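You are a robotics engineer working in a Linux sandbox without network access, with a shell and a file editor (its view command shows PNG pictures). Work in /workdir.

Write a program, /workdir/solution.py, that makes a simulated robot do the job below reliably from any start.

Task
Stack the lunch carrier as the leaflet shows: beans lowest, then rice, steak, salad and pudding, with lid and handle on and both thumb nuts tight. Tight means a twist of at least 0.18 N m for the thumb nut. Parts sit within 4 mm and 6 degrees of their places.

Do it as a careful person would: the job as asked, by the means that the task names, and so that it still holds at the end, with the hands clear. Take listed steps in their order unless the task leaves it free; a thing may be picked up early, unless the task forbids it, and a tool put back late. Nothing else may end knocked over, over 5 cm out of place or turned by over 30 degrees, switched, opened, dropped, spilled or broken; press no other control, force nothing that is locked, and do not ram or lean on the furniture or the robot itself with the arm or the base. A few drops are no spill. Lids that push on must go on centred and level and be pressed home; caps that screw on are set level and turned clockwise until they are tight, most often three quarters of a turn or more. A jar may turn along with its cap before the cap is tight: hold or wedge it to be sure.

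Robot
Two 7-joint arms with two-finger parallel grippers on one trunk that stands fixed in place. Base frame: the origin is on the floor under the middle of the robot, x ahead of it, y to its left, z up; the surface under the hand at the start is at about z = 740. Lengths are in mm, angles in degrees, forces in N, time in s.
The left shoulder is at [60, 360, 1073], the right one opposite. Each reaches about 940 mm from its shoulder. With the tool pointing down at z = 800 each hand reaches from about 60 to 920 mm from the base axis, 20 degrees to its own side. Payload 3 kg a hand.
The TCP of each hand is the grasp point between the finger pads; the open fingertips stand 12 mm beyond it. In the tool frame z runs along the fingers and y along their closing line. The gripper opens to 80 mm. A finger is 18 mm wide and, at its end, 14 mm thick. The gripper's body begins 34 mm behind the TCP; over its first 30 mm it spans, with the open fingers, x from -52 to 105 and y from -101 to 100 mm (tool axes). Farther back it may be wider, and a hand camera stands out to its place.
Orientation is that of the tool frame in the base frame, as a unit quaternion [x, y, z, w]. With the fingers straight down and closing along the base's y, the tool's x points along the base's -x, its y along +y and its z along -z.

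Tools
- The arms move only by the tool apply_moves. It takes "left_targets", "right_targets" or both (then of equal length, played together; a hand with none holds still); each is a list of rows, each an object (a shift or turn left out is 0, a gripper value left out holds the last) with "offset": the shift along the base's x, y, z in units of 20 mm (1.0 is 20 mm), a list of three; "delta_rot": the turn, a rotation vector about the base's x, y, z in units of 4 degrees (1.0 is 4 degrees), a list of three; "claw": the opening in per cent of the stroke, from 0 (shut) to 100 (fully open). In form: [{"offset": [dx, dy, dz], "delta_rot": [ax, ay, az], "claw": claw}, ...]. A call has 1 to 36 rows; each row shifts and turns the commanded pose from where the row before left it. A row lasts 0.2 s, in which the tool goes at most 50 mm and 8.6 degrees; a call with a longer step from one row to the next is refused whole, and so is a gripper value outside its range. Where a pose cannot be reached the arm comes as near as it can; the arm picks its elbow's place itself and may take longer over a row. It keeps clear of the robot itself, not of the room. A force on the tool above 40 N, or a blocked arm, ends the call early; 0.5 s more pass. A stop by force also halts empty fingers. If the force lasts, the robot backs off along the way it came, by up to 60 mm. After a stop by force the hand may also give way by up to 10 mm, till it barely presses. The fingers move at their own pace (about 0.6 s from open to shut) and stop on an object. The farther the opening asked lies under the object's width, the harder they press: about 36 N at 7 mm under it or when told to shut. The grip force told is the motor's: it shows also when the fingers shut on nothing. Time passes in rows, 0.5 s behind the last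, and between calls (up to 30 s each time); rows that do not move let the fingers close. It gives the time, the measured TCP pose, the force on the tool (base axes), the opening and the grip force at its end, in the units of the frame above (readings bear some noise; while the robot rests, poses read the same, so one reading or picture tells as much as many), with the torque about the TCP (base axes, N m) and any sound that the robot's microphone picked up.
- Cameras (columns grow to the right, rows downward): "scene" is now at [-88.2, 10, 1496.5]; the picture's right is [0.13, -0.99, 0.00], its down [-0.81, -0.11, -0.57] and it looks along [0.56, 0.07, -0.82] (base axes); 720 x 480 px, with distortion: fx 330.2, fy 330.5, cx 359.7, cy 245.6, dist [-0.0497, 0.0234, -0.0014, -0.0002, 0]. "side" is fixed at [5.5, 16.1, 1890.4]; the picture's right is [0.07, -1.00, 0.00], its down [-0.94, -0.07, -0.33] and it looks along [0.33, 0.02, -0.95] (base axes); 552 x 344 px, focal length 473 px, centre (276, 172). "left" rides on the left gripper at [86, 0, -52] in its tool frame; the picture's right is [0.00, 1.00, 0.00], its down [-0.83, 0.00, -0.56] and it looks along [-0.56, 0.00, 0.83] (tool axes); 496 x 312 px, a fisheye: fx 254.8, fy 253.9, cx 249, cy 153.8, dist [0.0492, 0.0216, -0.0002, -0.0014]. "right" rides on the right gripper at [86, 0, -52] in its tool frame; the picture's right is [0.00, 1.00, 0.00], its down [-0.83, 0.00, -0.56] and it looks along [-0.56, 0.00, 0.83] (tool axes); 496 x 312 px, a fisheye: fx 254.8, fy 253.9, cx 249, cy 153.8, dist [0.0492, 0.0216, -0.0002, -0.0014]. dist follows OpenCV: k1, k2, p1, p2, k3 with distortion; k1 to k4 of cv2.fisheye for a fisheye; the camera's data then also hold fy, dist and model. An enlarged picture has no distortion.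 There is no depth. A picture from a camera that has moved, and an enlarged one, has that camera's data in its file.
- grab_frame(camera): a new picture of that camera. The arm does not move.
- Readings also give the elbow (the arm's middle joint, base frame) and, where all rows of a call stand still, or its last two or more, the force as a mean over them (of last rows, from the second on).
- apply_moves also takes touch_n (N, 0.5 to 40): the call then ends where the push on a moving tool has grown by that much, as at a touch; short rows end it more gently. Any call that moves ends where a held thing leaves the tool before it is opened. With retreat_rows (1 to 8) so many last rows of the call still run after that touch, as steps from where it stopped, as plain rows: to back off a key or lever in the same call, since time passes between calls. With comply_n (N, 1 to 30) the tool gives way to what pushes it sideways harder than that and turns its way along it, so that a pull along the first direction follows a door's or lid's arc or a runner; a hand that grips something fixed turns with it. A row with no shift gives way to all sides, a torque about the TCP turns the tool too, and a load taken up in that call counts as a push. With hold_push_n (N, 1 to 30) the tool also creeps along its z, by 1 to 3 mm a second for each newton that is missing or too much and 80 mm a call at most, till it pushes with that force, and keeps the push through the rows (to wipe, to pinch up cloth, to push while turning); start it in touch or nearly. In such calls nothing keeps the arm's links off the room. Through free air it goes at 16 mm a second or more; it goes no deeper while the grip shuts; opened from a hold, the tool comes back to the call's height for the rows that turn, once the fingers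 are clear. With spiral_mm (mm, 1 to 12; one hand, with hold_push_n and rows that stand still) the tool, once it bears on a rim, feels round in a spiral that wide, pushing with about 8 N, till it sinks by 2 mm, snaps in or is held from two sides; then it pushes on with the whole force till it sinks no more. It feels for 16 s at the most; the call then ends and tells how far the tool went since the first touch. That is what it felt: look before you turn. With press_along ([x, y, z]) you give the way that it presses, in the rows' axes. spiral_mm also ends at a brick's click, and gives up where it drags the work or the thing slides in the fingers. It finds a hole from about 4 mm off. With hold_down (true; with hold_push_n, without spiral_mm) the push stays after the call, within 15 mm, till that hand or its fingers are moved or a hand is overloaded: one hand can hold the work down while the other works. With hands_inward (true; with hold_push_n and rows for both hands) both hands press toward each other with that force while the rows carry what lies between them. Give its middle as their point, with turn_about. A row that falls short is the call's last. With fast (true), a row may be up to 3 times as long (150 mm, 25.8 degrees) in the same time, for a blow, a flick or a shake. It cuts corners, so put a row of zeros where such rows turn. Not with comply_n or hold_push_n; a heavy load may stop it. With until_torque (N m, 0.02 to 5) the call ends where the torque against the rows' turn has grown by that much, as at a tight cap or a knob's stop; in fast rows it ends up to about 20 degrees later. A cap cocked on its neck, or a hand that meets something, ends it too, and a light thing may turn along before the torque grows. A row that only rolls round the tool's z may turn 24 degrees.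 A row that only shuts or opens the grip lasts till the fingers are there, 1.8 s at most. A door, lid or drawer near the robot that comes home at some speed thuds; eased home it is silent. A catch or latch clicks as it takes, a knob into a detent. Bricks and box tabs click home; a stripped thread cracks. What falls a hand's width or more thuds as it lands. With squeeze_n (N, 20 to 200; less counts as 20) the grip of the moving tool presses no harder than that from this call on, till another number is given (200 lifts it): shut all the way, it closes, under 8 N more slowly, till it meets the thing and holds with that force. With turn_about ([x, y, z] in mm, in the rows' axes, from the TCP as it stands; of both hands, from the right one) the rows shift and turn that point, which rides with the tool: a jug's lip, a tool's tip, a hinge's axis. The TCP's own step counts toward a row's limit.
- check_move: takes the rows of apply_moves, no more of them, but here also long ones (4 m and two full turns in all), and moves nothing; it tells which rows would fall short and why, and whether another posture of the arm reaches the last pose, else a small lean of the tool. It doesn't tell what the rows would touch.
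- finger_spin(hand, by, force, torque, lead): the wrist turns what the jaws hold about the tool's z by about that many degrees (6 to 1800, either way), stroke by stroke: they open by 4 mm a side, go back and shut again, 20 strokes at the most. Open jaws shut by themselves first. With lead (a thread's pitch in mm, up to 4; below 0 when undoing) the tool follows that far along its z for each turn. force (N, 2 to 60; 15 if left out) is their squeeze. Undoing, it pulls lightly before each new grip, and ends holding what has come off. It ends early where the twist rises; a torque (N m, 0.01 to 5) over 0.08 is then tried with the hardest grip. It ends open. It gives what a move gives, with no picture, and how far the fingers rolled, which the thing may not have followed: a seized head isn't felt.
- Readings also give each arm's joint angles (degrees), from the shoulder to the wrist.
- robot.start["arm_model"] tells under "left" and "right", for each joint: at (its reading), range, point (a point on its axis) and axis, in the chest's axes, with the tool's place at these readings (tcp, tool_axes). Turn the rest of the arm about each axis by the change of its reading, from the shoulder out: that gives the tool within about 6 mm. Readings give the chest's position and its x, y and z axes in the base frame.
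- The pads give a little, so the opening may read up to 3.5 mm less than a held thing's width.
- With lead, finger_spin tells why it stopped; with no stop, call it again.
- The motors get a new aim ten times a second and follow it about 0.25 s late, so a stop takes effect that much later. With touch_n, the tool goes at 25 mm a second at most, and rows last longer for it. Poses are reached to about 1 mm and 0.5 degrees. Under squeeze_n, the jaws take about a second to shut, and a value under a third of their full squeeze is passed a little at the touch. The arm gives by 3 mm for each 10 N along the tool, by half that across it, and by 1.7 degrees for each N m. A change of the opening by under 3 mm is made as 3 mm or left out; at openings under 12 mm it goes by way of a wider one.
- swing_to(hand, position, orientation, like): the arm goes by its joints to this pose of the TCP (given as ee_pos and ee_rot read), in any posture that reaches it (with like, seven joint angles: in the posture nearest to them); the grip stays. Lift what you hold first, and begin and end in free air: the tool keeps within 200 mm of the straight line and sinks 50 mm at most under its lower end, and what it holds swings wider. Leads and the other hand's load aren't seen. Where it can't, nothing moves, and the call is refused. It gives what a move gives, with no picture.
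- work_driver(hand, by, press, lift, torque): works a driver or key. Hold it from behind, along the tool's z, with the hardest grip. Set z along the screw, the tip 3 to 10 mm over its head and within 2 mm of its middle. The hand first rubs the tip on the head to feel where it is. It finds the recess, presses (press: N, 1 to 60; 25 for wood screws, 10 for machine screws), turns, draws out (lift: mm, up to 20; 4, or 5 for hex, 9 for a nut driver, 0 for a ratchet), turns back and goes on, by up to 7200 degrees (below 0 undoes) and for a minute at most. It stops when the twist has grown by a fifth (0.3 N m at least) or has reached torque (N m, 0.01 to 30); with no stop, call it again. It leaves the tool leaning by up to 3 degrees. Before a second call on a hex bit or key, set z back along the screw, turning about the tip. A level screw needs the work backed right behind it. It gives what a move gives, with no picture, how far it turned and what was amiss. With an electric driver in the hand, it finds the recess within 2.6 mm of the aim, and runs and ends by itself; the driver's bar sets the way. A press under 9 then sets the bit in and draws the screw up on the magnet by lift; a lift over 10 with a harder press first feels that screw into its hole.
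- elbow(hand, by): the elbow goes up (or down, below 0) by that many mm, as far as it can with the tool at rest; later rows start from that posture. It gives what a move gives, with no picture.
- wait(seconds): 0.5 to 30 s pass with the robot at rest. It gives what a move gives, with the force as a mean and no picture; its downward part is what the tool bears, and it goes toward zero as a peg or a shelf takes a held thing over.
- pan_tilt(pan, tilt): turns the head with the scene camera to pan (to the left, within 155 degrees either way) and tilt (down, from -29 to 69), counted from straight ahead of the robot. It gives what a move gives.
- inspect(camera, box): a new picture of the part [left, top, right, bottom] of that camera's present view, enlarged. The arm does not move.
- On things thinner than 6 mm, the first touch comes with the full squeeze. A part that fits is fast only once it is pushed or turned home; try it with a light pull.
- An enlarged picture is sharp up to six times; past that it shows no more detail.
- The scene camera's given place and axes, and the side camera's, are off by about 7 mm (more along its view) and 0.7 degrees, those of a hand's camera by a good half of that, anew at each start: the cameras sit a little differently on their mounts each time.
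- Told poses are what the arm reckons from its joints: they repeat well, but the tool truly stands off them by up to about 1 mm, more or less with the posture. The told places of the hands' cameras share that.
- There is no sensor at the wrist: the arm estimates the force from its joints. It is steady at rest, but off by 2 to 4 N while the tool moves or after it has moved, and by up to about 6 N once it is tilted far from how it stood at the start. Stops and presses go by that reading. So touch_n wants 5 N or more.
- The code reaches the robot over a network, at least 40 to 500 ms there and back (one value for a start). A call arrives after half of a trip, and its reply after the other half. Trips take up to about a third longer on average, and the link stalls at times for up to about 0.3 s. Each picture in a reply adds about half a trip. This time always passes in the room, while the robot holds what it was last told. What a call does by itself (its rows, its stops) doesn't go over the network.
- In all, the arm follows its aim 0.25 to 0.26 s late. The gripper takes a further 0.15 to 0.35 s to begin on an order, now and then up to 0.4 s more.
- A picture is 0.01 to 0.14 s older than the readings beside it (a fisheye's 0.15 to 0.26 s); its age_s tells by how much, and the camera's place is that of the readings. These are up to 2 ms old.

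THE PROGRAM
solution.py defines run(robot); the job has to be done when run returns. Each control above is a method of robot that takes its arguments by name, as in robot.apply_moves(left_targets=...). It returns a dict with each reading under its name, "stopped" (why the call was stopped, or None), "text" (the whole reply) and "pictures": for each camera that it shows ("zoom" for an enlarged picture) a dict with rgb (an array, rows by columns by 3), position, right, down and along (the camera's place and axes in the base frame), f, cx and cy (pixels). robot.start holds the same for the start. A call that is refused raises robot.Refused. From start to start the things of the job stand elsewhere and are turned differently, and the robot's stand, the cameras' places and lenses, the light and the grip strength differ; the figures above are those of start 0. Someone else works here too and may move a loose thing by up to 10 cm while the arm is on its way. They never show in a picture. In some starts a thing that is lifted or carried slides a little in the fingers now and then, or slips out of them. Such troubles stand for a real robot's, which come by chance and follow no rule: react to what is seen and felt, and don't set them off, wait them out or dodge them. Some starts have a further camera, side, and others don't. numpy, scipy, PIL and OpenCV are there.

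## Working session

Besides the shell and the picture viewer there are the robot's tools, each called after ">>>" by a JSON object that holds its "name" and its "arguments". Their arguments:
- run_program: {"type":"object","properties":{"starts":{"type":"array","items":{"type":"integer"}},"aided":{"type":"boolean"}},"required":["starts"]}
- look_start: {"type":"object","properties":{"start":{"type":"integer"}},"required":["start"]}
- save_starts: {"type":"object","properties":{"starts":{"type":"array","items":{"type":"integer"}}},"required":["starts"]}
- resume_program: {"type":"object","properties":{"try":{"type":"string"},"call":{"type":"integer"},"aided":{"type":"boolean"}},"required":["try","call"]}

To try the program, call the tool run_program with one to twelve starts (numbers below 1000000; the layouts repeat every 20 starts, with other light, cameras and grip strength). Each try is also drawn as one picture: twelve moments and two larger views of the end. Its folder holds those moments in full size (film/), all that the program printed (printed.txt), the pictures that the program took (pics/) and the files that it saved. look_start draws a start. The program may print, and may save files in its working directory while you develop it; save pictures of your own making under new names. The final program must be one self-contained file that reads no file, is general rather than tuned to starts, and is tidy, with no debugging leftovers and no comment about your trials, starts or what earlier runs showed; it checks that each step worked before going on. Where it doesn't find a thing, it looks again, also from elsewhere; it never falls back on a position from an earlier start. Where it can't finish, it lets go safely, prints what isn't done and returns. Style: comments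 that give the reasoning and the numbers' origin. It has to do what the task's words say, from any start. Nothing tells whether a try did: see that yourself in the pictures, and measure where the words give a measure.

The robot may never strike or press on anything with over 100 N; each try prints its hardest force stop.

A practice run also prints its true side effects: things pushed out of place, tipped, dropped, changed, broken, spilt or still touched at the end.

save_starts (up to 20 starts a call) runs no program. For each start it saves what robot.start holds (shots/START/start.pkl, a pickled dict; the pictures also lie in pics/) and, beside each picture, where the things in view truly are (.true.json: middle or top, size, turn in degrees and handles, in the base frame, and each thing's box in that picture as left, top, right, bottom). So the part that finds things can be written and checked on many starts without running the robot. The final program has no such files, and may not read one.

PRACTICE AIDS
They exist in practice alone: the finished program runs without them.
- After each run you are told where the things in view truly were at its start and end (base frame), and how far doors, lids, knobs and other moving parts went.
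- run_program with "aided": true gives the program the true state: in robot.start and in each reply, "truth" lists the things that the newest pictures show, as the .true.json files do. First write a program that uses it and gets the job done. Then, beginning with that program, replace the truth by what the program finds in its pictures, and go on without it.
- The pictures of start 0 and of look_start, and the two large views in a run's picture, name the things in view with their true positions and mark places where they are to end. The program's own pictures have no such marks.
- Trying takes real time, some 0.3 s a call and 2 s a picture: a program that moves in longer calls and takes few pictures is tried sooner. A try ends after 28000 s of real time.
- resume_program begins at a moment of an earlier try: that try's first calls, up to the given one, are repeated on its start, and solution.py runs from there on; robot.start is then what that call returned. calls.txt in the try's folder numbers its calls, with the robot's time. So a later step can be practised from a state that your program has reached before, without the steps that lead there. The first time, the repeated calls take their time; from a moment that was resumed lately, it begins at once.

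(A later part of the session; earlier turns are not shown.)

```bash
cd /workdir && cat src/c_fit.py
```

```text
# --------------------------------------------------------------------------------------------
# Fitting edge models to pictures
# --------------------------------------------------------------------------------------------

FULL_EDGE = 0.12     # a step in log brightness that is surely an edge
FAINT_EDGE = 0.025   # a step no larger than the table's speckle gives along a line


def camera_pose(picture):
    """The told pose of a picture's camera: x to the right, y down, z along the view."""
    pose = np.eye(4)
    u, _, vt = np.linalg.svd(np.stack([picture[k] for k in ("right", "down", "along")], 1))
    pose[:3, :3], pose[:3, 3] = u @ vt, picture["position"]
    return pose


class View:
    """An enlarged, hence undistorted, picture. mount corrects the camera's told pose."""

    def __init__(self, picture, mount=np.eye(4), tool=None, opening=0.0):
        self.told = camera_pose(picture)
        self.pose = self.told @ mount
        self.tool, self.opening = tool, opening
        self.f = float(picture["f"])
        # The told centre counts from the picture's corner, the arrays from a pixel's middle.
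        self.centre = np.array([picture["cx"], picture["cy"]], np.float32) - 0.5
        self.rgb = picture["rgb"].astype(np.float32)
        self.size = np.array(self.rgb.shape[1::-1])
        # On a log scale an edge counts by its ratio of brightness, whatever the exposure;
        # the added 20 levels keep the grain in dark places from counting.
        self.tone = cv2.GaussianBlur(np.log(self.rgb + 20), (0, 0), 0.8)
        self.fields = {}

    def grain(self, blur):
        """Edge directions, as (cos, sin) of twice their angle, seen at a blur in pixels.

        A clean edge gives length 1; speckle and food, with edges every way, give about 0.
        Returns the field and the factor by which it is smaller than the picture.
        """
        level = max(0, round(2 * math.log2(blur)))
        if level not in self.fields:
            shrink = 2 ** (level / 2)
            small = cv2.resize(self.tone, None, fx=1 / shrink, fy=1 / shrink,
                               interpolation=cv2.INTER_AREA)
            gx, gy = (cv2.Sobel(small, cv2.CV_32F, *d, scale=0.25) for d in ((1, 0), (0, 1)))
            tensor = np.stack([gx * gx - gy * gy, 2 * gx * gy, gx * gx + gy * gy], 2).mean(3)
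            tensor = cv2.GaussianBlur(tensor, (0, 0), 0.7)
            self.fields[level] = tensor[..., :2] / (tensor[..., 2:] + (FULL_EDGE / 2) ** 2), shrink
        return self.fields[level]

    def project(self, seen):
        """Pixels of points given in the camera's own frame."""
        return self.f * seen[..., :2] / np.maximum(seen[..., 2:], 1.0) + self.centre

    def pixels(self, points):
        return self.project(apply(inverse(self.pose), points))

    def swept(self, points, shifts):
        """Pixels of the points at each of many shifts: shifts by points by 2."""
        into = inverse(self.pose)
        return self.project(apply(into, points).astype(np.float32)[None]
                            + (shifts @ into[:3, :3].T).astype(np.float32)[:, None])

    def discord(self, shape, pose, shifts):
        """How far the colours speak against the shape at each shift; close up, edges suffice."""
        return 0.0

    def covers(self, pixels, margin=2):
        return np.all((pixels >= margin) & (pixels <= self.size - 1 - margin), axis=-1)

    def behind_hand(self, points):
        """Which of the points the camera's own fingers or gripper hide."""
        if self.tool is None:
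            return np.zeros(len(points), bool)
        into_tool = inverse(self.tool)
        return hidden(apply(into_tool, points), apply(into_tool, self.pose[:3, 3]),
                      hand_solids(self.opening))


def sample(image, pixels, border=cv2.BORDER_REPLICATE):
    pixels = np.asarray(pixels, np.float32)
    return cv2.remap(image, pixels[..., 0], pixels[..., 1], cv2.INTER_LINEAR, borderMode=border)


def hidden(points, eye, solids):
    """Which points one of the solids hides from the eye."""
    ray = eye - points
    ray[np.abs(ray) < 1e-6] = 1e-6
    out = np.zeros(len(points), bool)
    for low, high, is_round in solids:
        near, far = np.sort([(low - points) / ray, (high - points) / ray], axis=0)
        if is_round:
            off, flat = points[:, :2] - np.add(low, high)[:2] / 2, ray[:, :2]
            a, b = dot(flat, flat), dot(off, flat)
            root = np.sqrt(np.maximum(b * b - a * (dot(off, off) - (high[0] - low[0]) ** 2 / 4), 0))
            near[:, 0], far[:, 0] = (-b - root) / a, (-b + root) / a
        out |= np.maximum(near.max(1), 0) < np.minimum(far.min(1), 1)
    return out


class Probes:
    """The visible points of a shape's edges in one view, with their normals in the picture."""

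    def __init__(self, shape, view, pose, screens=()):
        """screens: further (shape, pose) that may stand in the line of sight."""
        eye = apply(inverse(pose), view.pose[:3, 3])
        edges = shape.edges(eye)
        counts = [len(e.points) for e in edges]
        points = np.vstack([e.points for e in edges])
        tangents = np.vstack([np.gradient(e.points, axis=0) for e in edges])
        world = apply(pose, points)
        pixels = view.pixels(world)
        along = unit(view.pixels(apply(pose, points + 0.01 * tangents)) - pixels)
        depth = apply(inverse(view.pose), world)[:, 2]
        keep = view.covers(pixels, 4) & (depth > 20) & ~hidden(points, eye, shape.solids)
        if shape.behind_hand:
            keep &= ~view.behind_hand(world)
        for other, place in screens:
            into = inverse(place)
            keep &= ~hidden(apply(into, world), apply(into, view.pose[:3, 3]), other.solids)
        self.view, self.keep = view, keep
        self.points, self.pixels, self.along = points[keep], pixels[keep], along[keep]
        # With rows growing downward this normal points to the right of the edge's run.
        self.normal = np.stack([-self.along[:, 1], self.along[:, 0]], 1)
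        self.scale = view.f / depth[keep]
        self.edge = np.repeat(np.arange(len(edges)), counts)[keep]
        self.sense = np.repeat([e.sense for e in edges], counts)[keep]
        self.name = np.repeat([e.name for e in edges], counts)[keep]

    def contrast(self, offsets):
        """The step in tone across each probe at these offsets (pixels) along its normal.

        Neighbours on an edge are averaged first: that cancels the table's speckle, not the edge.
        """
        grid = self.pixels[:, None] + offsets[None, :, None] * self.normal[:, None]
        step = (sample(self.view.tone, grid + self.normal[:, None])
                - sample(self.view.tone, grid - self.normal[:, None]))
        index = np.flatnonzero(self.keep)
        total, count = step.copy(), np.ones(len(step))
        for k in (1, 2):
            joined = (index[k:] - index[:-k] == k) & (self.edge[k:] == self.edge[:-k])
            total[k:] += step[:-k] * joined[:, None, None]
            total[:-k] += step[k:] * joined[:, None, None]
            count[k:] += joined
            count[:-k] += joined
        step = total / count[:, None, None]
        strength = np.sqrt(np.mean(step ** 2, axis=2))
        return np.where(step.sum(2) * self.sense[:, None] < 0, 0.0, strength)

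    def search(self, reach):
        """Find each probe's edge within reach (mm) of where it is expected."""
        self.reach = np.clip(reach * self.scale, 2.0, 60.0)
        if not len(self.points):
            self.shift = self.weight = np.zeros(0)
            return self
        width = int(self.reach.max()) + 1
        offsets = np.arange(-width, width + 1.0)
        c = self.contrast(offsets)
        peak = (c[:, 1:-1] >= c[:, :-2]) & (c[:, 1:-1] > c[:, 2:])
        away = offsets[None, 1:-1] / self.reach[:, None]
        merit = peak * np.sqrt(c[:, 1:-1]) * np.exp(-0.7 * away ** 2) * (np.abs(away) <= 1)
        rows, best = np.arange(len(c)), merit.argmax(1) + 1
        before, at, after = c[rows, best - 1], c[rows, best], c[rows, best + 1]
        self.shift = offsets[best] + 0.5 * (after - before) / np.maximum(
            2 * at - before - after, 1e-6) * (merit.max(1) > 0)
        self.weight = np.clip(at / FULL_EDGE, 0, 1) * (at > FAINT_EDGE) * (merit.max(1) > 0)
        return self

    def misses(self, seen_from):
        """Pixels by which the edges found lie off the shape, at this pose in the camera's frame."""
        pixels = self.view.project(apply(seen_from, self.points))
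        return dot(pixels - self.pixels, self.normal) - self.shift

    def hits(self):
        """Which probes have an edge within a pixel and a quarter, or 0.25 mm if that is more."""
        return (self.weight > 0) & (np.abs(self.shift) < np.maximum(1.25, 0.25 * self.scale))


def grid(step, *halves):
    """Shifts on a grid, up to each half either way along x, y and z."""
    spans = [np.arange(-round(half / step), round(half / step) + 1) * step for half in halves]
    return np.stack(np.meshgrid(*spans, indexing="ij"), -1)


def scan(shape, views, poses, step, half, rise=0.0, screens=()):
    """Matches of a shape at these poses, each shifted by up to half sideways and by rise upright.

    Returns the peaks as (score, pose), best first. The score is 1 if every edge is there,
    and about 0 by chance.
    """
    cells = grid(step, half, half, rise)
    shifts = cells.reshape(-1, 3)
    scores = np.zeros((len(poses), len(shifts)))
    for score, pose in zip(scores, poses):
        count = 0
        for view in views:
            probes = Probes(shape, view, pose, screens)
            if not len(probes.points):
                continue
            some = slice(None, None, math.ceil(len(probes.points) / 120))
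            field, shrink = view.grain(0.7 * step * np.median(probes.scale))
            pixels = view.swept(apply(pose, probes.points[some]), shifts)
            found = sample(field, (pixels + 0.5) / shrink - 0.5, cv2.BORDER_CONSTANT)
            nx, ny = probes.normal[some].T
            score += found[..., 0] @ (nx * nx - ny * ny) + found[..., 1] @ (2 * nx * ny)
            count += len(nx)
        score[:] = score / max(count, 20) - views[0].discord(shape, pose, shifts)
    best = scores.max(0)
    peaks = np.flatnonzero(best == ndimage.maximum_filter(best.reshape(cells.shape[:3]), 7).ravel())
    return [(float(best[k]), shifted(poses[scores[:, k].argmax()], shifts[k]))
            for k in peaks[np.argsort(-best[peaks])][:5]]


def adjust(probes, seen_from, x, sigma):
    """Least squares for the unknowns x, each held to zero within its sigma.

    seen_from(x) gives, for each set of probes, the shape's pose in the camera's frame.
    """
    def misses(values):
        return np.concatenate([p.misses(t) for p, t in zip(probes, seen_from(values))])

    weight = np.concatenate([p.weight for p in probes])
    reach = np.concatenate([p.reach for p in probes])
    x, free = x.copy(), np.flatnonzero(sigma)
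    now = misses(x)
    slope = np.stack([(misses(x + 0.01 * np.eye(len(x))[k]) - now) / 0.01 for k in free], 1)
    prior, step = sigma[free] ** -2.0, np.zeros(len(free))
    for share in (0.6, 0.4, 0.25, 0.25, 0.25):
        # Cauchy weights drop the probes that took a neighbouring edge. Neighbours share their
        # pixels, so about five probes count as one measurement good to a pixel.
        w = 0.2 * weight / (1 + ((now + slope @ step) / np.maximum(share * reach, 0.6)) ** 2)
        step = -np.linalg.solve(slope.T @ (w[:, None] * slope) + np.diag(prior),
                                slope.T @ (w * now) + prior * x[free])
    x[free] += step
    return x


class Fit:
    """A shape's pose, refined in one or more views from a guess.

    sigma says how far the guess may be off along and about the axes of the pivot, a pose
    that is the shape's own unless given.
    """

    def __init__(self, shape, views, guess, sigma, reaches, screens=(), pivot=None):
        x, sigma = np.zeros(6), np.array(sigma, float)
        cameras = [inverse(v.pose) for v in views]
        pivot = guess if pivot is None else pivot
        offset = inverse(pivot) @ guess

        def pose(values):
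            return pivot @ rigid(values[:3], values[3:]) @ offset

        def probes(reach):
            return [Probes(shape, v, pose(x), screens).search(reach) for v in views]

        for reach in reaches:
            x = adjust(probes(reach), lambda values: [c @ pose(values) for c in cameras], x, sigma)
        final = probes(reaches[-1])
        self.pose = pose(x)
        self.hits = np.concatenate([p.hits() for p in final])
        self.names = np.concatenate([p.name for p in final])

    def share(self, *names):
        """The share of the visible edges (with these names) that the pictures confirm."""
        chosen = np.isin(self.names, names) if names else np.ones(len(self.hits), bool)
        return float(self.hits[chosen].sum() / max(chosen.sum(), 8))




class TopView(View):
    """One camera's enlarged pictures, joined as if it looked straight down at the table.

    A tint is a colour against the table's: the logs of red to green, of green to blue and of
    brightness. The light and the camera's colour cast drop out of it.
    """
    FAR, NEAR, SIDE = 1350, 150, 1000    # bounds on the table's plane; a pixel is 1 mm there

    def __init__(self, views, table):
        eye = views[0].pose[:3, 3]
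        size = (2 * self.SIDE, self.FAR - self.NEAR)
        picture = dict(position=eye, right=(0, -1, 0), down=(-1, 0, 0), along=(0, 0, -1),
                       f=eye[2] - table, cx=self.SIDE - eye[1], cy=self.FAR - eye[0])
        corners = np.array([(x, y, table) for x in (self.FAR, self.NEAR) for y in (self.SIDE, -self.SIDE)])
        in_top = np.float32([(-0.5, -0.5), (size[0] - 0.5, -0.5), (-0.5, size[1] - 0.5), np.add(size, -0.5)])
        total = np.zeros((size[1], size[0], 4), np.float32)
        for view in views:
            seen = apply(inverse(view.pose), corners)
            warp = cv2.getPerspectiveTransform(
                np.float32(view.f * seen[:, :2] / seen[:, 2:] + view.centre), in_top)
            total += cv2.warpPerspective(np.dstack([view.rgb, np.ones_like(view.rgb[..., 0])]), warp, size)
        shown = total[..., 3] > 0.5
        rgb = total[..., :3] / np.maximum(total[..., 3:], 0.5)
        middle = np.s_[self.FAR - 750:self.FAR - 250:5, self.SIDE - 550:self.SIDE + 550:5]
        table_colour = np.median(rgb[middle][shown[middle]], axis=0)
        rgb[~shown] = table_colour
        super().__init__(dict(picture, rgb=rgb))
        self.table = table
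        r, g, b = cv2.split(np.log((cv2.blur(rgb, (3, 3)) + 5) / (table_colour + 5)))
        self.tints = np.dstack([r - g, g - b, (r + g + b) / 3])

    def discord(self, shape, pose, shifts):
        total = 0.0
        for points, tint in shape.patches(apply(inverse(pose), self.pose[:3, 3])):
            found = np.median(sample(self.tints, self.swept(apply(pose, points), shifts)), axis=1)
            # Shade and gloss change the brightness most, and any tint by about 0.2.
            total += np.maximum(np.linalg.norm((found - tint) * (1, 1, 0.5), axis=1) - 0.2, 0)
        return total

    def find(self, shape):
        """Likely places of a shape on the table, as (score, pose)."""
        rough = [peak for x in range(300, 1000, 200) for y in range(-600, 601, 200) for peak in
                 scan(shape, [self], turns_of(upright(x, y, self.table, 0), shape.rough_yaws), shape.step, 100)]
        rough.sort(key=lambda peak: -peak[0])
        return [scan(shape, [self], turns_of(upright(*pose[:3, 3], 0), shape.yaws), shape.step / 2.5,
                     3 * shape.step)[0] for _, pose in rough[:6]]
```

```bash
cd /workdir && cat src/d_arm.py
```

```text
# --------------------------------------------------------------------------------------------
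# The arms
# --------------------------------------------------------------------------------------------

# Link lengths, read off arm_model: upper arm, the elbow's jog off both axes, forearm, the
# wrist's offset from the tool's axis, and from there to the TCP.
UPPER, JOG, FORE, WRIST, HAND = 316.0, 82.5, 384.0, 88.0, 207.0
# From shoulder to wrist: 5 degrees short of the elbow's stop, and 10 mm short of full stretch.
SPAN = (242.0, 710.0)
# The told place of a hand's camera in the tool's frame.
LENS = rigid((86.4, 0, -51.9), (0, -34.2, 0)) @ rigid(turn=(0, 0, 90))
# Balls (x, y, z, radius) in the tool's frame that cover the gripper, its camera and the wrist.
HAND_BALLS = np.array(
    [(0, y, -66, 32) for y in range(-72, 73, 24)] + [(0, y, -48, 14) for y in (-88, 88)]
    + [(85, 0, -56, 22), (55, 0, -70, 24), (-30, 0, -60, 22), (-64, 0, -125, 24)]
    + [(0, 0, z, 47) for z in range(-130, -271, -35)], float)
# Balls (back from the wrist, toward the robot's middle, radius) that cover the forearm.
FOREARM_BALLS = np.array([(0, 0, 55), (0, 70, 55), (70, 75, 45), (140, 55, 50), (200, 10, 60),
                          (260, 0, 62), (320, 0, 62)], float)


class Setback(Exception):
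    """A step went wrong, in a way that a new look and a new try may mend."""


class Slip(Setback):
    """The held part has left the fingers."""


class Link:
    """The robot's controls, with its newest readings."""

    def __init__(self, robot):
        self.robot, self.readings = robot, dict(robot.start)

    def call(self, control, **arguments):
        try:
            reply = getattr(self.robot, control)(**arguments)
        except self.robot.Refused as refusal:
            raise Setback(f"{control} was refused: {refusal}") from refusal
        self.readings.update(reply)
        return reply

    def zoom(self, camera, box):
        return self.call("inspect", camera=camera, box=[int(b) for b in box])["pictures"]["zoom"]


def gap(centres, solid):
    """How far points lie outside a solid; 0 inside it."""
    outside = np.maximum(np.maximum(solid.low - centres, centres - solid.high), 0)
    if not solid.is_round:
        return np.linalg.norm(outside, axis=-1)
    radial = np.linalg.norm(centres[..., :2] - (solid.low + solid.high)[:2] / 2, axis=-1)
    return np.hypot(np.maximum(radial - solid.high[1], 0), outside[..., 2])


class Arm:
    """One arm, always kept in the upright plane through its shoulder and its hand.

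    Left to itself the elbow drifts, as the hand turns, into postures that sweep the forearm
    over the table. So the arm travels by swings to known postures, and rows serve only for
    upright lines and short shifts, which keep the posture.
    """

    def __init__(self, link, name):
        self.link, self.name = link, name
        self.side = 1 if name == "left" else -1
        model = link.readings["arm_model"][name]
        self.shoulder = np.add(link.readings["chest position"], model["point"][0])
        self.ranges = np.array(model["range"])
        self.fisheye = link.robot.start["pictures"][name]
        self.mount = np.eye(4)    # the camera's true pose, in the frame of its told one
        self.trim = np.eye(4)     # the tool's pose by the last picture, in that of its told one
        self.held = None          # the pose of the held part in the tool's frame

    def read(self, what):
        return self.link.readings[f"{self.name}_{what}"]

    @property
    def told(self):
        return rigid(self.read("ee_pos"), Rotation.from_quat(self.read("ee_rot")).as_rotvec(degrees=True))

    @property
    def pose(self):
        return self.told @ self.trim

    # ---- Postures ----

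    def posture(self, poses):
        """For tool poses: the joint angles, the wrist's place and the forearm's direction."""
        flange = poses[..., :3, 3] - HAND * poses[..., :3, 2] - self.shoulder
        out = unit(flange * (1, 1, 0))
        pitch = np.arctan2(dot(poses[..., :3, 2], out), -poses[..., 2, 2])
        ahead = dot(flange, out) - WRIST * np.cos(pitch)
        above = flange[..., 2] - WRIST * np.sin(pitch)
        span, upper, fore = np.hypot(ahead, above), math.hypot(UPPER, JOG), math.hypot(FORE, JOG)

        def corner(side, opposite):
            return np.arccos(np.clip((side ** 2 + span ** 2 - opposite ** 2) / (2 * side * span), -1, 1))

        rise = np.arctan2(above, ahead)
        upper_rise = rise + corner(upper, fore) + math.atan2(JOG, UPPER)
        fore_rise = rise - corner(fore, upper) - math.atan2(JOG, FORE)
        heading = np.arctan2(out[..., 1], out[..., 0])
        roll = self.side * (np.arctan2(poses[..., 1, 0], poses[..., 0, 0]) - heading) - np.pi
        joints = np.degrees(np.stack(
            [-self.side * heading, np.pi / 2 - upper_rise, 0 * span, upper_rise - fore_rise,
             0 * span, fore_rise + np.pi / 2 - pitch, roll], -1))
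        middle = self.ranges.mean(1)
        wrist = self.shoulder + ahead[..., None] * out + above[..., None] * UP
        forearm = np.cos(fore_rise)[..., None] * out + np.sin(fore_rise)[..., None] * UP
        return middle + wrap(joints - middle), wrist, forearm

    def within_reach(self, pose):
        """The pose, moved toward or away from the shoulder as far as the arm's span demands."""
        off = self.posture(pose)[1] - self.shoulder
        ahead = math.hypot(*off[:2])
        least, most = (math.sqrt(max(s ** 2 - off[2] ** 2, 0)) for s in (SPAN[0] + 3, SPAN[1] - 3))
        # With the wrist under 170 mm ahead of the shoulder, the hand would meet the upper arm.
        return shifted(pose, (np.clip(ahead, max(least, 170), most) - ahead) * unit(off * (1, 1, 0)))

    def strain(self, poses, obstacles, opening=None):
        """What speaks against each tool pose: 0 if nothing, up to 1 for each tight spot, or inf.

        obstacles are (shape, pose). The fingers count only if their opening is given.
        """
        joints, wrist, forearm = self.posture(poses)
        span = np.linalg.norm(wrist - self.shoulder, axis=-1)
        slack = np.minimum(joints - self.ranges[:, 0], self.ranges[:, 1] - joints).min(-1)
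        balls = HAND_BALLS if opening is None else np.vstack([HAND_BALLS] + [
            [(0, y * (opening / 2 + 7), 2, 9), (0, y * (opening / 2 + 12), -20, 13)] for y in (1, -1)])
        inward = -self.side * unit(np.cross(UP, (wrist - self.shoulder)))
        centres = np.concatenate([
            np.einsum("pij,bj->pbi", poses[:, :3, :3], balls[:, :3]) + poses[:, None, :3, 3],
            wrist[:, None] - FOREARM_BALLS[:, :1] * forearm[:, None]
            + FOREARM_BALLS[:, 1:2] * inward[:, None]], 1)
        radii = np.concatenate([balls[:, 3], FOREARM_BALLS[:, 2]])
        room = np.full(len(poses), np.inf)
        for shape, pose in obstacles:
            local = apply(inverse(pose), centres)
            for solid in shape.bulk:
                room = np.minimum(room, (gap(local, solid) - radii).min(1))
        # Each margin with the value from which on it is ample.
        # The robot itself keeps a hand about 250 mm from the other arm's shoulder.
        across = np.linalg.norm(poses[:, :2, 3] - self.shoulder[:2] * (1, -1), axis=-1)
        margins = [(room, 30), (slack - 3, 20), (span - SPAN[0], 40), (SPAN[1] - span, 50), (across - 250, 120)]
        return sum(np.where(m < 0, np.inf, np.clip(1 - m / ample, 0, 1) ** 2) for m, ample in margins)

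    # ---- Moves ----

    def command(self, control, may_stop=False, **arguments):
        stopped = self.link.call(control, **arguments)["stopped"]
        if self.held is not None and (self.read("grip_width") < 2 or "left the tool" in (stopped or "")):
            self.held = None
            raise Slip("it slipped out of the fingers")
        if stopped and not may_stop:
            raise Setback(f"the {self.name} arm was stopped: {stopped}")
        return bool(stopped)

    def rows(self, rows, may_stop=False, **options):
        """Play rows, in calls of 36 at the most. Returns whether they were stopped."""
        return any(self.command("apply_moves", may_stop, **{f"{self.name}_targets": rows[k:k + 36]}, **options)
                   for k in range(0, len(rows), 36))

    def glide(self, target, step=30.0, touch=None, bend=False):
        """Go straight to a pose, step mm a row; with bend, keep within reach on the way.

        With touch (N) the move ends where it meets something, and returns whether it did.
        """
        start = self.pose
        shift, turn = step_between(start, target)
        count = math.ceil(max(np.linalg.norm(shift) / step, np.linalg.norm(turn) / 6, 1))
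        way = [rigid(start[:3, 3] + t * shift, t * turn) @ shifted(start, -start[:3, 3])
               for t in np.arange(1, count + 1) / count]
        way = [start] + [self.within_reach(pose) if bend else pose for pose in way]
        steps = [step_between(a, b) for a, b in zip(way, way[1:])]
        # The last row stands still, so that a fisheye's late picture shows the hand at rest.
        rows = [dict(offset=(s / 20).tolist(), delta_rot=(t / 4).tolist()) for s, t in steps] + [{}]
        return self.rows(rows, True, touch_n=touch) if touch else self.rows(rows)

    def rise(self, z):
        if self.pose[2, 3] < z - 5:
            self.glide(raised(self.pose, z), bend=True)

    def arc_to(self, target, count):
        """So many poses along a swing: heading, reach, height and roll all change evenly."""
        start = self.pose
        first, last = self.posture(start)[0], self.posture(target)[0]
        out, far = ((pose[:3, 3] - self.shoulder) * (1, 1, 0) for pose in (start, target))
        step = unit(out) * (np.linalg.norm(far) - np.linalg.norm(out)) + (target[2, 3] - start[2, 3]) * UP
        heading, roll = self.side * (first[0] - last[0]), self.side * (last[6] - first[6])
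        return [upright(*self.shoulder, t * heading) @ shifted(turned(start, t * roll), t * step - self.shoulder)
                for t in np.arange(1, count) / count] + [target]

    def swing(self, target):
        """Swing to a pose, in free air. Between such postures the tool stays upright."""
        target = self.within_reach(target)
        near, far = (math.hypot(*(pose[:3, 3] - self.shoulder)[:2]) for pose in (self.pose, target))
        # A swing sags as the elbow opens; in legs of 150 mm that is under 10 mm.
        for leg in self.arc_to(target, math.ceil(abs(far - near) / 150)):
            self.swing_straight(leg)

    def swing_straight(self, pose):
        self.command("swing_to", hand=self.name, position=pose[:3, 3].tolist(),
                     orientation=Rotation.from_matrix(pose[:3, :3]).as_quat().tolist(),
                     like=self.posture(pose)[0].tolist())

    def around(self, heading, reach, z, roll=180):
        """A pose at a reach from the shoulder, heading degrees out to this arm's own side."""
        place = apply(upright(*self.shoulder[:2], z, self.side * heading), (reach, 0, 0))
        return pointing_down(*place, self.side * (heading + roll))

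    def claw(self, opening):
        """Set the fingers' opening, in mm of their 80 mm stroke."""
        self.rows([{"claw": opening / 0.8}])

    def roll(self, angle, step):
        """Rows that turn the tool about its own z, by step degrees a row at the most."""
        count = math.ceil(abs(angle) / step)
        return [{"delta_rot": (self.told[:3, 2] * angle / count / 4).tolist()}] * count

    # ---- Pictures ----

    def view(self, box):
        picture = self.link.zoom(self.name, box)
        # The camera's told pose follows the tool more truly than the told TCP does.
        tool = camera_pose(picture) @ inverse(LENS)
        self.trim = inverse(self.told) @ tool
        return View(picture, self.mount, tool, self.read("grip_width"))

    def pixels(self, points):
        """Where points lie in the fisheye's own picture."""
        seen = apply(inverse(self.pose @ LENS @ self.mount), points)
        angle = np.minimum(np.arctan2(np.hypot(*seen[:, :2].T), seen[:, 2]), 1.3)
        lens = self.fisheye
        radius = angle * np.polyval([*lens["dist"][::-1], 1], angle ** 2)
        return unit(seen[:, :2]) * radius[:, None] * (lens["f"], lens["fy"]) + (lens["cx"], lens["cy"])

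    def look(self, points, margin):
        """An enlarged picture of the points, with a margin (mm) round them."""
        pixels = self.pixels(np.vstack([points + margin * k * axis for axis in np.eye(3)[:2] for k in (1, -1)]))
        size = np.array(self.fisheye["rgb"].shape[1::-1])
        low, high = np.clip([pixels.min(0), pixels.max(0)], 0, size)
        # Boxes under 110 px are enlarged over 4.5 times, which only blurs the edges.
        half = np.maximum(high - low, 110) / 2
        middle = np.clip((low + high) / 2, half, size - half)
        return self.view([*(middle - half), *(middle + half)])

    def outline(self, shape, pose):
        """The points of a shape's edges, in the base frame."""
        eye = apply(inverse(pose) @ self.pose, LENS[:3, 3])
        return apply(pose, np.vstack([edge.points for edge in shape.edges(eye)]))
```

```bash
cd /workdir && cat src/e_job.py dev/trace.py
```

```text
# --------------------------------------------------------------------------------------------
# The job
# --------------------------------------------------------------------------------------------

TABLE = 740.0    # about; the hands' cameras measure it
HIGH = 330.0     # travel height of the TCP over the table: a held pan clears rods and leaflet by 25
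LOW = 60.0       # a part is lifted so far to pass over the others, which are 44 mm tall at most
TOUCH = 10.0     # N; the force reading may swing by 4 N either way in motion
TWIST = 0.32     # N m; the 0.18 asked for, with room for the reading's drift
ROUGH = (2.5, 1.5, 1.0, 0.6, 0.6)    # mm within which a fit seeks its edges, round by round
FINE = (1.0, 0.6, 0.5)


class Thing:
    """Something on the table. pose is None while its place is unknown."""

    def __init__(self, name, shape, seat=None):
        self.name, self.shape, self.pose = name, shape, None
        self.seat = seat    # height of its underside in the finished carrier


Plan = collections.namedtuple("Plan", "strain arm grip goal")


def parts():
    """The parts in the leaflet's order. Pans nest 4 mm deep, so they follow every 38 mm."""
    pans = [("bean pan", (0.40, 0.20, -0.55), (1.13, 0.10, -1.00)),       # red
            ("rice pan", (0.00, -0.05, 0.65), (-0.40, -0.68, -0.70)),     # blue
            ("steak pan", (0.40, 0.24, -0.29), (0.18, 0.90, -0.25)),      # yellow
            ("salad pan", (-0.10, 0.70, 0.25), (-0.65, 0.43, -0.80)),     # green
            ("pudding pan", (0.59, 0.77, -0.33), (-0.02, -0.04, 0.20))]   # white
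    return ([Thing(name, Pan(food, wall), 7 + 38 * k) for k, (name, food, wall) in enumerate(pans)]
            + [Thing("lid", Lid(), 195), Thing("handle", Handle(), 219)]
            + [Thing(f"{which} thumb nut", Nut(), 225) for which in ("first", "second")])


class Job:
    def __init__(self, robot):
        self.link = Link(robot)
        self.arms = [Arm(self.link, name) for name in ("left", "right")]
        self.table = TABLE
        self.stack, self.leaflet = Thing("frame", Stack()), Thing("leaflet", Leaflet())
        self.loose = parts()
        self.free_rods = [ROD, -ROD]
        self.bias = np.zeros(3)    # by how much the scene camera's places are off
        self.working = None        # the arm that is over the table

    def things(self):
        return [self.stack, *self.loose, self.leaflet]

    def obstacles(self, but=None):
        return [(t.shape, t.pose) for t in self.things() if t.pose is not None and t is not but]

    # ---- Getting about ----

    def park(self, arm):
        arm.rise(self.table + HIGH)
        arm.swing(arm.around(55, 400, self.table + 480))

    def travel(self, arm, pose):
        """Bring the hand high over a pose, with the other arm out of the way."""
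        if self.working is not arm:
            self.park(self.arms[arm is self.arms[0]])
            self.working = arm
        arm.rise(self.table + HIGH)
        arm.swing(raised(pose, self.table + HIGH))

    # ---- Finding things ----

    def scene_view(self):
        """The table by the scene camera. Arms raised straight ahead hide the least of it."""
        for arm in self.arms[::-1] if self.working is self.arms[1] else self.arms:
            arm.rise(self.table + HIGH)
            arm.swing(arm.around(0, 380, self.table + 560))
        self.working = None
        self.link.call("pan_tilt", pan=0, tilt=52)
        boxes = [(x, y, x + 210, y + 140) for x in (45, 255, 465) for y in (100, 240)]
        views = [View(self.link.zoom("scene", box)) for box in boxes]
        for view in views:
            view.pose = shifted(view.pose, self.bias)
        return TopView(views, self.table)

    def survey(self):
        """Look for all things whose place is unknown."""
        view = self.scene_view()
        found = [(score, thing, pose) for thing in self.things() if thing.pose is None
                 for score, pose in view.find(thing.shape) if score > 0.45]
        for score, thing, pose in sorted(found, key=lambda f: -f[0]):
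            if thing.pose is None and all(apart(pose, place) > shape.core + thing.shape.core
                                          for shape, place in self.obstacles()):
                thing.pose = pose

    def locate(self, arm, shape, guess, doubt, sigma=(5, 5, 1, 0.3, 0.3, 5)):
        """Fit a shape, up to doubt mm from a guess, in a picture by the hand's camera."""
        views = [arm.look(arm.outline(shape, guess), doubt)]
        turns = np.linspace(-0.3, 0.3, 11) * doubt if len(shape.yaws) > 1 else [0]
        guess = scan(shape, views, turns_of(guess, turns), max(1.0, doubt / 20), doubt)[0][1]
        return Fit(shape, views, guess, sigma, ROUGH)

    def calibrate(self, arm):
        """Find how a hand's camera really sits, from views of the frame and of its own fingers.

        Turning the hand shows the camera's offset from the tool's axis, the rods' length shows
        its tilt, and the fingers its height.
        """
        stack, views = self.stack, []
        arm.claw(80)
        fingers = Fingers(arm.read("grip_width"))
        for roll in (-75, 0, 75):
            over = pointing_down(*stack.pose[:2, 3], self.table + HIGH, 0)
            joints = arm.posture(over)[0]
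            self.travel(arm, turned(over, arm.side * (roll - 45 - joints[6])))
            arm.glide(arm.within_reach(raised(arm.pose, self.table + TIP + 50)))
            views.append(arm.look(np.vstack([arm.outline(stack.shape, stack.pose), arm.outline(fingers, arm.pose)]), 25))
        # First the fingers alone, in the tool's frame: they give the camera's place to a millimetre.
        for view in views:
            view.pose = LENS
        seen = Fit(fingers, views, scan(fingers, views, [np.eye(4)], 0.9, 13, 13)[0][1], (3, 3, 3, 0, 0, 0), FINE)
        mount, sights = inverse(seen.pose @ LENS) @ LENS, []
        for view in views:
            view.pose = view.told @ mount
            guess = scan(stack.shape, [view], turns_of(stack.pose, range(-8, 9, 2)), 1.5, 45)[0][1]
            sights.append((view, Fit(stack.shape, [view], guess, (8, 8, 5, 1, 1, 4), ROUGH).pose))
        start = raised(upright(*np.mean([pose[:3, 3] for _, pose in sights], 0), yaw_of(sights[1][1])), self.table)

        def cameras(x):
            return [inverse(view.told @ rigid(x[:3], x[3:6])) for view, _ in sights]

        def frame_seen(x):
            return [camera @ start @ rigid(x[6:9], (0, 0, x[9])) for camera in cameras(x)]

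        def all_seen(x):
            return frame_seen(x) + [inverse(LENS @ rigid(x[:3], x[3:6]))] * len(sights)

        x, sigma = np.zeros(10), np.array([5, 5, 5, 0.5, 0.5, 0.5, 20, 20, 2, 5])
        x[:3] = mount[:3, 3]
        probes = ([Probes(stack.shape, view, pose).search(0.8) for view, pose in sights]
                  + [Probes(fingers, view, view.tool).search(0.8) for view in views])
        for _ in range(6):
            x = adjust(probes, all_seen, x, sigma)
        for reach in ROUGH[1:]:
            arm.mount, stack.pose = rigid(x[:3], x[3:6]), start @ rigid(x[6:9], (0, 0, x[9]))
            for view, _ in sights:
                view.pose = view.told @ arm.mount
            probes = ([Probes(stack.shape, view, stack.pose).search(reach) for view, _ in sights]
                      + [Probes(fingers, view, view.tool).search(reach) for view, _ in sights])
            x = adjust(probes, all_seen, x, sigma)
        shares = [float(p.hits().mean()) if len(p.points) else 0.0 for p in probes]
        trace("calibrated", arm, x=x, shares=shares, probes=probes)
        if min(shares) < 0.6:
            raise Setback("the views of the frame don't agree")
        self.table = stack.pose[2, 3]

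    # ---- Choosing hand and grip ----

    def column(self, arm, pose):
        """Poses of the tool on its way down to a pose."""
        return [pose] + [arm.within_reach(shifted(pose, z * UP)) for z in (45, 100, 170)]

    def goals(self, part, grip, stack):
        """The poses that the part may take on the stack, with the tool's x along the rods' line."""
        rods = self.free_rods if isinstance(part.shape, Nut) else [0]
        return [stack @ upright(x, 0, part.seat, yaw - yaw_of(grip)) for x in rods for yaw in (0, 180)]

    def plan(self, part, stack):
        """The easiest way to bring a part onto the stack, if that stands at this pose."""
        others = self.obstacles(but=part)[1:] + [(self.stack.shape, stack)]
        tall = [others[-1]] + [o for o in others if o[0] is self.leaflet.shape]
        best = Plan(np.inf, None, None, None)
        for arm, grip in itertools.product(self.arms, part.shape.grips):
            pick = arm.strain(np.array(self.column(arm, part.pose @ grip)), others, part.shape.opening).max()
            pick += tilt_of(grip) / 20
            if pick >= best.strain:
                continue
            for goal in self.goals(part, grip, stack):
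                way = [raised(goal, z) @ grip for z in np.linspace(goal[2, 3], self.table + TIP + 20, 4)]
                if isinstance(part.shape, Nut):
                    way += [pointing_down(*goal[:2, 3], way[0][2, 3], yaw_of(way[0]) + a) for a in (-60, 60)]
                turn = abs(arm.posture(way[0])[0][6] - arm.posture(part.pose @ grip)[0][6])
                strain = pick + arm.strain(np.array(way), tall).max() + turn / 2000 + 0.05 * (arm is not self.working)
                if strain < best.strain:
                    best = Plan(strain, arm, grip, inverse(stack) @ goal)
        return best

    # ---- Picking up and putting down ----

    def pick(self, arm, thing, grip):
        shape = thing.shape
        self.travel(arm, thing.pose @ grip)
        arm.claw(shape.opening)
        for height, doubt in ((130, 35), (45, 6)):
            arm.glide(shifted(thing.pose @ grip, height * UP), bend=True)
            fit = self.locate(arm, shape, raised(thing.pose, self.table), doubt)
            trace("located", arm, thing=thing, fit=fit)
            if fit.share() < 0.45:
                thing.pose = None
                raise Setback(f"the {thing.name} is not where it was")
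            thing.pose = fit.pose
        if arm.glide(upright(*thing.pose[:2, 3], self.table, yaw_of(thing.pose)) @ grip, 5, TOUCH):
            raise Setback(f"the fingers met something on their way to the {thing.name}")
        arm.claw(0)
        if abs(arm.read("grip_width") - shape.width) > 2.5:
            arm.claw(shape.opening)
            raise Setback(f"the fingers shut to {arm.read('grip_width')} mm on the {thing.name}")
        arm.held = inverse(grip)
        arm.glide(shifted(arm.pose, LOW * UP), 15, bend=True)
        self.check_grip(arm, thing)

    def check_grip(self, arm, thing):
        """Measure how the part sits in the fingers; it may slide or swivel between the pads."""
        shape = thing.shape
        view = arm.look(arm.outline(shape, arm.pose @ arm.held), 8)
        rolls = range(-6, 7, 2) if len(shape.yaws) > 1 else [0]

        def fit_from(guess):
            return Fit(shape, [view], guess, (3, 0.7, 3, 1.2, 2, 3 * (len(rolls) > 1)), ROUGH, pivot=view.tool)

        fit = fit_from(view.tool @ arm.held)
        if fit.share() < 0.72:
            poses = [view.tool @ rigid(turn=(0, pitch, roll)) @ arm.held
                     for pitch in range(-9, 10, 3) for roll in rolls]
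            other = max((fit_from(pose) for _, pose in scan(shape, [view], poses, 1.2, 6, 7.2)[:3]), key=Fit.share)
            fit = other if other.share() > fit.share() + 0.05 else fit
        before, arm.held = arm.held, inverse(view.tool) @ fit.pose
        trace("held", arm, thing=thing, fit=fit, before=before,
              slid=np.concatenate(step_between(np.eye(4), arm.held @ inverse(before))))
        if fit.share() < 0.4:
            arm.held = before
            raise Setback(f"the {thing.name} has shifted in the fingers")

    def carry(self, arm, target):
        """Bring the held part high over a pose. It stays low, where a fall does the least harm,
        for as long as it is well clear of the tall things."""
        way = np.array(arm.arc_to(raised(target, arm.pose[2, 3]), 20))
        tall = [(t.shape, t.pose) for t in (self.stack, self.leaflet) if t.pose is not None]
        clear = np.isfinite(arm.strain(way, tall))
        for shape, pose in tall:
            middles = apply(inverse(pose), (way @ arm.held)[:, :3, 3])
            clear &= np.min([gap(middles, solid) for solid in shape.bulk], 0) > 81 + 35
        count = int(np.argmin(np.append(clear, False)))
        if count > 2:
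            arm.swing(way[count - 1])
        arm.glide(raised(arm.pose, target[2, 3]), 48, bend=True)
        arm.swing(target)

    def put_down(self, arm, thing, place):
        self.travel(arm, place @ inverse(arm.held))
        arm.glide(shifted(place, 30 * UP) @ inverse(arm.held), bend=True)
        arm.glide(shifted(place, -UP) @ inverse(arm.held), 3, TOUCH)
        self.release(arm, thing)
        thing.pose = place

    def release(self, arm, thing):
        arm.held = None
        arm.claw(thing.shape.opening)

    # ---- Threading a part onto the rods ----

    def measure_rods(self, arm, part, plan):
        """Measure the rods from either side of their line, with the empty hand that will thread."""
        stack = self.stack

        def aside(y):
            over = stack.pose @ shifted(plan.goal @ plan.grip, -(plan.goal @ plan.grip)[:3, 3])
            return arm.within_reach(raised(over @ rigid((0, y, 0)), self.table + TIP + 55))

        self.travel(arm, aside(75))
        arm.claw(16)
        arm.glide(aside(75))
        fit = self.locate(arm, stack.shape, stack.pose, 25)
        trace("stack", arm, thing=stack, fit=fit)
        if fit.share() < 0.45:
            stack.pose = None
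            raise Setback("the frame is not where it was")
        stack.pose = upright(*fit.pose[:2, 3], self.table, yaw_of(fit.pose))
        low = max(TIP - 40, stack.shape.height + 3)
        tips = [Tips([x], low) for x in sorted(apply(plan.goal, part.shape.holes)[:, 0], reverse=True)]
        views = [[arm.look(arm.outline(tip, stack.pose), 8)] for tip in tips]
        arm.glide(aside(-75))
        places = []
        for tip, seen in zip(tips, views):
            seen.append(arm.look(arm.outline(tip, stack.pose), 8))
            fit = Fit(tip, seen, scan(tip, seen, [stack.pose], 0.4, 2.8)[0][1], (2, 2, 1, 0, 0, 0), FINE)
            trace("rod", arm, thing=stack, fit=fit, off=(fit.pose - stack.pose)[:3, 3])
            if fit.share() < 0.45:
                raise Setback("a rod's tip can't be made out")
            places.append(apply(inverse(stack.pose) @ fit.pose, (0, 0, 0)))
        turn = math.degrees((places[0][1] - places[-1][1]) / (2 * ROD))
        stack.pose = stack.pose @ upright(*np.mean(places, 0), turn)
        trace("rods", arm, pose=stack.pose)

    def thread(self, arm, part, goal):
        """Lower the held part over the rods' tips, until they stand 9 mm in its holes."""
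        stack, holes = self.stack, part.shape.holes
        at_tips = raised(stack.pose @ goal, stack.pose[2, 3] + TIP - holes[0][2])

        def holding_at(z):
            return shifted(at_tips, z * UP) @ inverse(arm.held)

        def holes_off():
            self.check_grip(arm, part)
            return apply(arm.pose @ arm.held, holes) - apply(at_tips, holes)

        self.carry(arm, holding_at(holes[0][2] + 22))
        for _ in range(3):
            arm.glide(holding_at(12))
            for _ in range(3):
                # The holes leave the rods 1 mm of play and the tips' chamfer takes up 1 mm more;
                # a short move ends within 0.5 mm.
                miss = np.abs(holes_off()[:, :2]).max()
                trace("aligned", arm, miss=miss)
                if miss > 0.7:
                    arm.glide(holding_at(6))
                if miss < 2:
                    break
            arm.glide(holding_at(-9), 2.5, TOUCH)
            off = holes_off()
            trace("entered", arm, off=off)
            if off[:, 2].max() < -4 and np.abs(off[:, :2]).max() < 3.5:
                return
            arm.glide(shifted(arm.pose, 25 * UP))
        raise Setback(f"the {part.name} catches on a rod's tip")

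    def lower(self, arm, part, goal):
        """Slide the part down the rods until it rests."""
        seat = shifted(self.stack.pose @ goal, 0.5 * UP)
        # A pan's foot nests only if it is centred more closely than the rods hold it.
        for x, y in ((0, 0), (0, 0), (1, 0), (-1, 0), (0, 1), (0, -1), (1, 1), (-1, -1)):
            arm.glide(seat @ rigid((x, y, 0)) @ inverse(arm.held), 5, TOUCH)
            self.check_grip(arm, part)
            height = (arm.pose @ arm.held)[2, 3] - seat[2, 3]
            trace("lowered", arm, off=height)
            if height < 2.2:
                return
            arm.glide(shifted(arm.pose, 4 * UP))
        raise Setback(f"the {part.name} sticks on the rods")

    def is_seated(self, arm, part, goal):
        seat = self.stack.pose @ goal
        arm.glide(shifted(arm.pose, 40 * UP), bend=True)
        fit = self.locate(arm, part.shape, seat, 5, (3, 3, 2, 1, 1, 3))
        shift = fit.pose[:3, 3] - seat[:3, 3]
        trace("seated", arm, thing=part, fit=fit, shift=shift)
        return fit.share() > 0.4 and np.abs(shift).max() < 3

    def tighten(self, arm, nut, goal):
        """Run the nut down in strokes of 120 degrees, which keep the fingers off the handle's post."""
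        place, middle = self.stack.pose @ goal, yaw_of(arm.pose)
        for stroke in range(30):
            # The thread's pitch is 1 mm.
            start = pointing_down(*place[:2, 3], place[2, 3] + 15 + max(6 - stroke / 3, 0), middle + 60)
            arm.rows([{"claw": 45}] + arm.roll(wrap(yaw_of(arm.pose) - yaw_of(start)), 23))
            arm.glide(start)
            arm.rows([{"claw": 0}], squeeze_n=20)
            before = arm.read("wrist_torque")[2]
            stopped = arm.rows(arm.roll(120, 8), True, until_torque=TWIST)
            trace("stroke", arm, stroke=stroke, before=before, stopped=stopped, joints=arm.read("joint angles"))
            if stopped:
                held = arm.read("wrist_torque")[2]
                arm.rows([{"claw": 45}], squeeze_n=200)
                trace("twist", arm, held=held)
                return
        raise Setback(f"the {nut.name} doesn't get tight")

    def stack_part(self, part):
        if part.pose is None or self.stack.pose is None:
            self.survey()
        if part.pose is None or self.stack.pose is None:
            raise Setback(f"the {part.name} or the frame can't be seen")
        plan = self.plan(part, self.stack.pose)
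        trace("plan", plan.arm, part=part, plan=plan)
        if plan.arm is None:
            raise Setback(f"neither arm can bring the {part.name} onto the frame")
        arm, goal, is_nut = plan.arm, plan.goal, isinstance(part.shape, Nut)
        self.measure_rods(arm, part, plan)
        self.pick(arm, part, plan.grip)
        try:
            self.thread(arm, part, goal)
            self.lower(arm, part, shifted(goal, 6 * is_nut * UP))
        except Slip:
            trace("slipped", arm, part=part, job=self)
            part.pose = None
            arm.claw(part.shape.opening)
            if not self.is_seated(arm, part, shifted(goal, 6 * is_nut * UP)):
                raise
        self.release(arm, part)
        if is_nut:
            self.tighten(arm, part, goal)
        if not self.is_seated(arm, part, goal):
            part.pose = None
            raise Setback(f"the {part.name} is not in its place")
        if is_nut:
            self.free_rods.remove(round(goal[0, 3]))
        self.stack.shape = Stack(self.stack.shape.layers + [(part.shape, goal[:3, 3])])
        self.loose.remove(part)

    def recover(self, part):
        for arm in self.arms:
            if arm.held is not None:
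                arm.rise(self.table + HIGH)
                self.put_down(arm, part, part.pose)

    def run(self):
        self.survey()
        trace("surveyed", None, job=self)
        surveyed = self.stack.pose
        for arm in self.arms[::-1]:
            self.calibrate(arm)
        self.bias = (self.stack.pose - surveyed)[:3, 3] * (1, 1, 0)
        for thing in [*self.loose, self.leaflet]:
            if thing.pose is not None:
                thing.pose = shifted(thing.pose, self.bias)
        failures = 0
        while self.loose and failures < 3:
            part = self.loose[0]
            try:
                self.recover(part)
                self.stack_part(part)
                failures = 0
            except Setback as setback:
                print("Setback:", setback)
                trace("setback " + str(setback), None)
                failures += 1
                if isinstance(setback, Slip):
                    part.pose = None
        for arm in self.arms[::-1] if self.working is self.arms[1] else self.arms:
            self.park(arm)
        print("Not done:" if self.loose else "Done.", ", ".join(p.name for p in self.loose))


def run(robot):
    Job(robot).run()


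# ---- development only ----
import pickle, time, traceback
TRUTH={}; NPIC=[0]; CALLS=[0]; NOW=[0]; LOGF=[]
def log(*a):
    if not LOGF: LOGF.append(open('trace.txt','w'))
    print(*a,file=LOGF[0],flush=True)
_call=Link.call
def _c(self,control,**a):
    r=_call(self,control,**a); CALLS[0]+=1; NOW[0]=r.get('t',NOW[0])
    if r.get('truth'):
        TRUTH['now']=r['truth']
    x=[l for l in r['text'].split('\n') if l.startswith('heard') or 'short' in l or 'leant' in l or 'reach' in l]
    if x or (r.get('stopped') and 'touch_n' not in a and 'until_torque' not in a): log('   !',CALLS[0],f't{NOW[0]:.1f}',control,(r.get('stopped') or '')[:70],[l[:150] for l in x])
    return r
Link.call=_c
_fit=Fit.__init__
def _f(self,shape,views,guess,sigma,reaches,screens=(),pivot=None):
    _fit(self,shape,views,guess,sigma,reaches,screens,pivot); self.args=(shape,views,guess,sigma,reaches,screens)
Fit.__init__=_f
def R(v,n=1): return np.round(np.asarray(v,float),n).tolist()
def pack(v): return dict(rgb=cv2.imencode('.png',v.rgb.astype(np.uint8))[1],told=v.told,pose=v.pose,tool=v.tool,opening=v.opening,f=v.f,centre=v.centre)
def keyof(name): return {'frame':'carrier frame','lid':'carrier lid','handle':'carrying handle'}.get(name,'thumb nut' if 'nut' in name else name)
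def err(name,pose):
    T=[t for t in TRUTH.get('now',[]) if t['name']==keyof(name)]
    if not T or pose is None: return ''
    t=min(T,key=lambda t:np.linalg.norm(np.array(t['centre'])-pose[:3,3]))
    c=apply(pose,(0,0,t['size'][2]/2))
    return f"err {R(c-t['centre'])} {round(wrap(yaw_of(pose)-t['yaw'],180),1) if 'nut' not in name else ''} tilt {tilt_of(pose):.1f}/{t['tilt']}"
def shape_rec(sh):
    if isinstance(sh,Stack): return ('Stack',[(shape_rec(a),b) for a,b in sh.layers])
    return (type(sh).__name__,{a:b for a,b in vars(sh).items() if a in('places','low','food','wall')})
def trace(what,arm,**k):
    head=f"{CALLS[0]} t{NOW[0]:.1f} {what} {arm.name[0] if arm else ''}"; rec=dict(what=what,call=CALLS[0])
    if 'fit' in k:
        f=k.pop('fit'); t=k.pop('thing'); sh,views,*rest=f.args
        rec.update(name=t.name,shape=shape_rec(sh),views=[pack(v) for v in views],guess=rest[0],pose=f.pose,truth=TRUTH.get('now'),share=f.share())
        head+=f" {t.name} share {f.share():.2f} hole {f.share('hole','tip'):.2f} {err(t.name,f.pose) if what!='rod' else ''}"
    if what=='calibrated':
        rec.update(views=[pack(p.view) for p in k.pop('probes')[:3]],x=k['x'],truth=TRUTH.get('now'))
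    if what=='held': rec['before']=k.pop('before')
    if what=='rods': head+=' '+err('frame',k.pop('pose'))
    if what=='plan':
        p=k.pop('plan'); head+=f" {k.pop('part').name} strain {p.strain:.2f}"+(f" lean {tilt_of(p.grip):.0f}" if p.arm else '')
    if what=='slipped':
        p=k.pop('part'); head+=f" {p.name} at {R(arm.pose[:3,3],0)}"
        j=k.pop('job')
        if TRUTH:
            j.link.call('wait',seconds=2); j.link.call('grab_frame',camera='scene')
            head+=' landed '+str([(t['centre'],t['tilt'],t['yaw']) for t in TRUTH['now'] if t['name']==keyof(p.name)])
    if what=='surveyed':
        head+=' '+str([t.name for t in k.pop('job').things() if t.pose is None])
    if what in('stroke','twist','lowered','touch'): head+=f" F {arm.read('force')} T {arm.read('wrist_torque')} w {arm.read('grip_width')} z {arm.pose[2,3]:.1f} yaw {yaw_of(arm.pose):.0f}"
    log(head,' '.join(f'{a} {b if isinstance(b,str) else R(b,2)}' for a,b in k.items()))
    if 'views' in rec:
        NPIC[0]+=1; pickle.dump(rec,open(f'rec{NPIC[0]:03d}.pkl','wb'))
_run=run
import builtins
def print(*a,**k):
    if 'file' in k or not str(a[0]).startswith('Setback'): builtins.print(*a,**k)
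def run(robot):
    try: _run(robot)
    except Exception as e:
        log(traceback.format_exc()); builtins.print('CRASH',repr(e)[:150])
```

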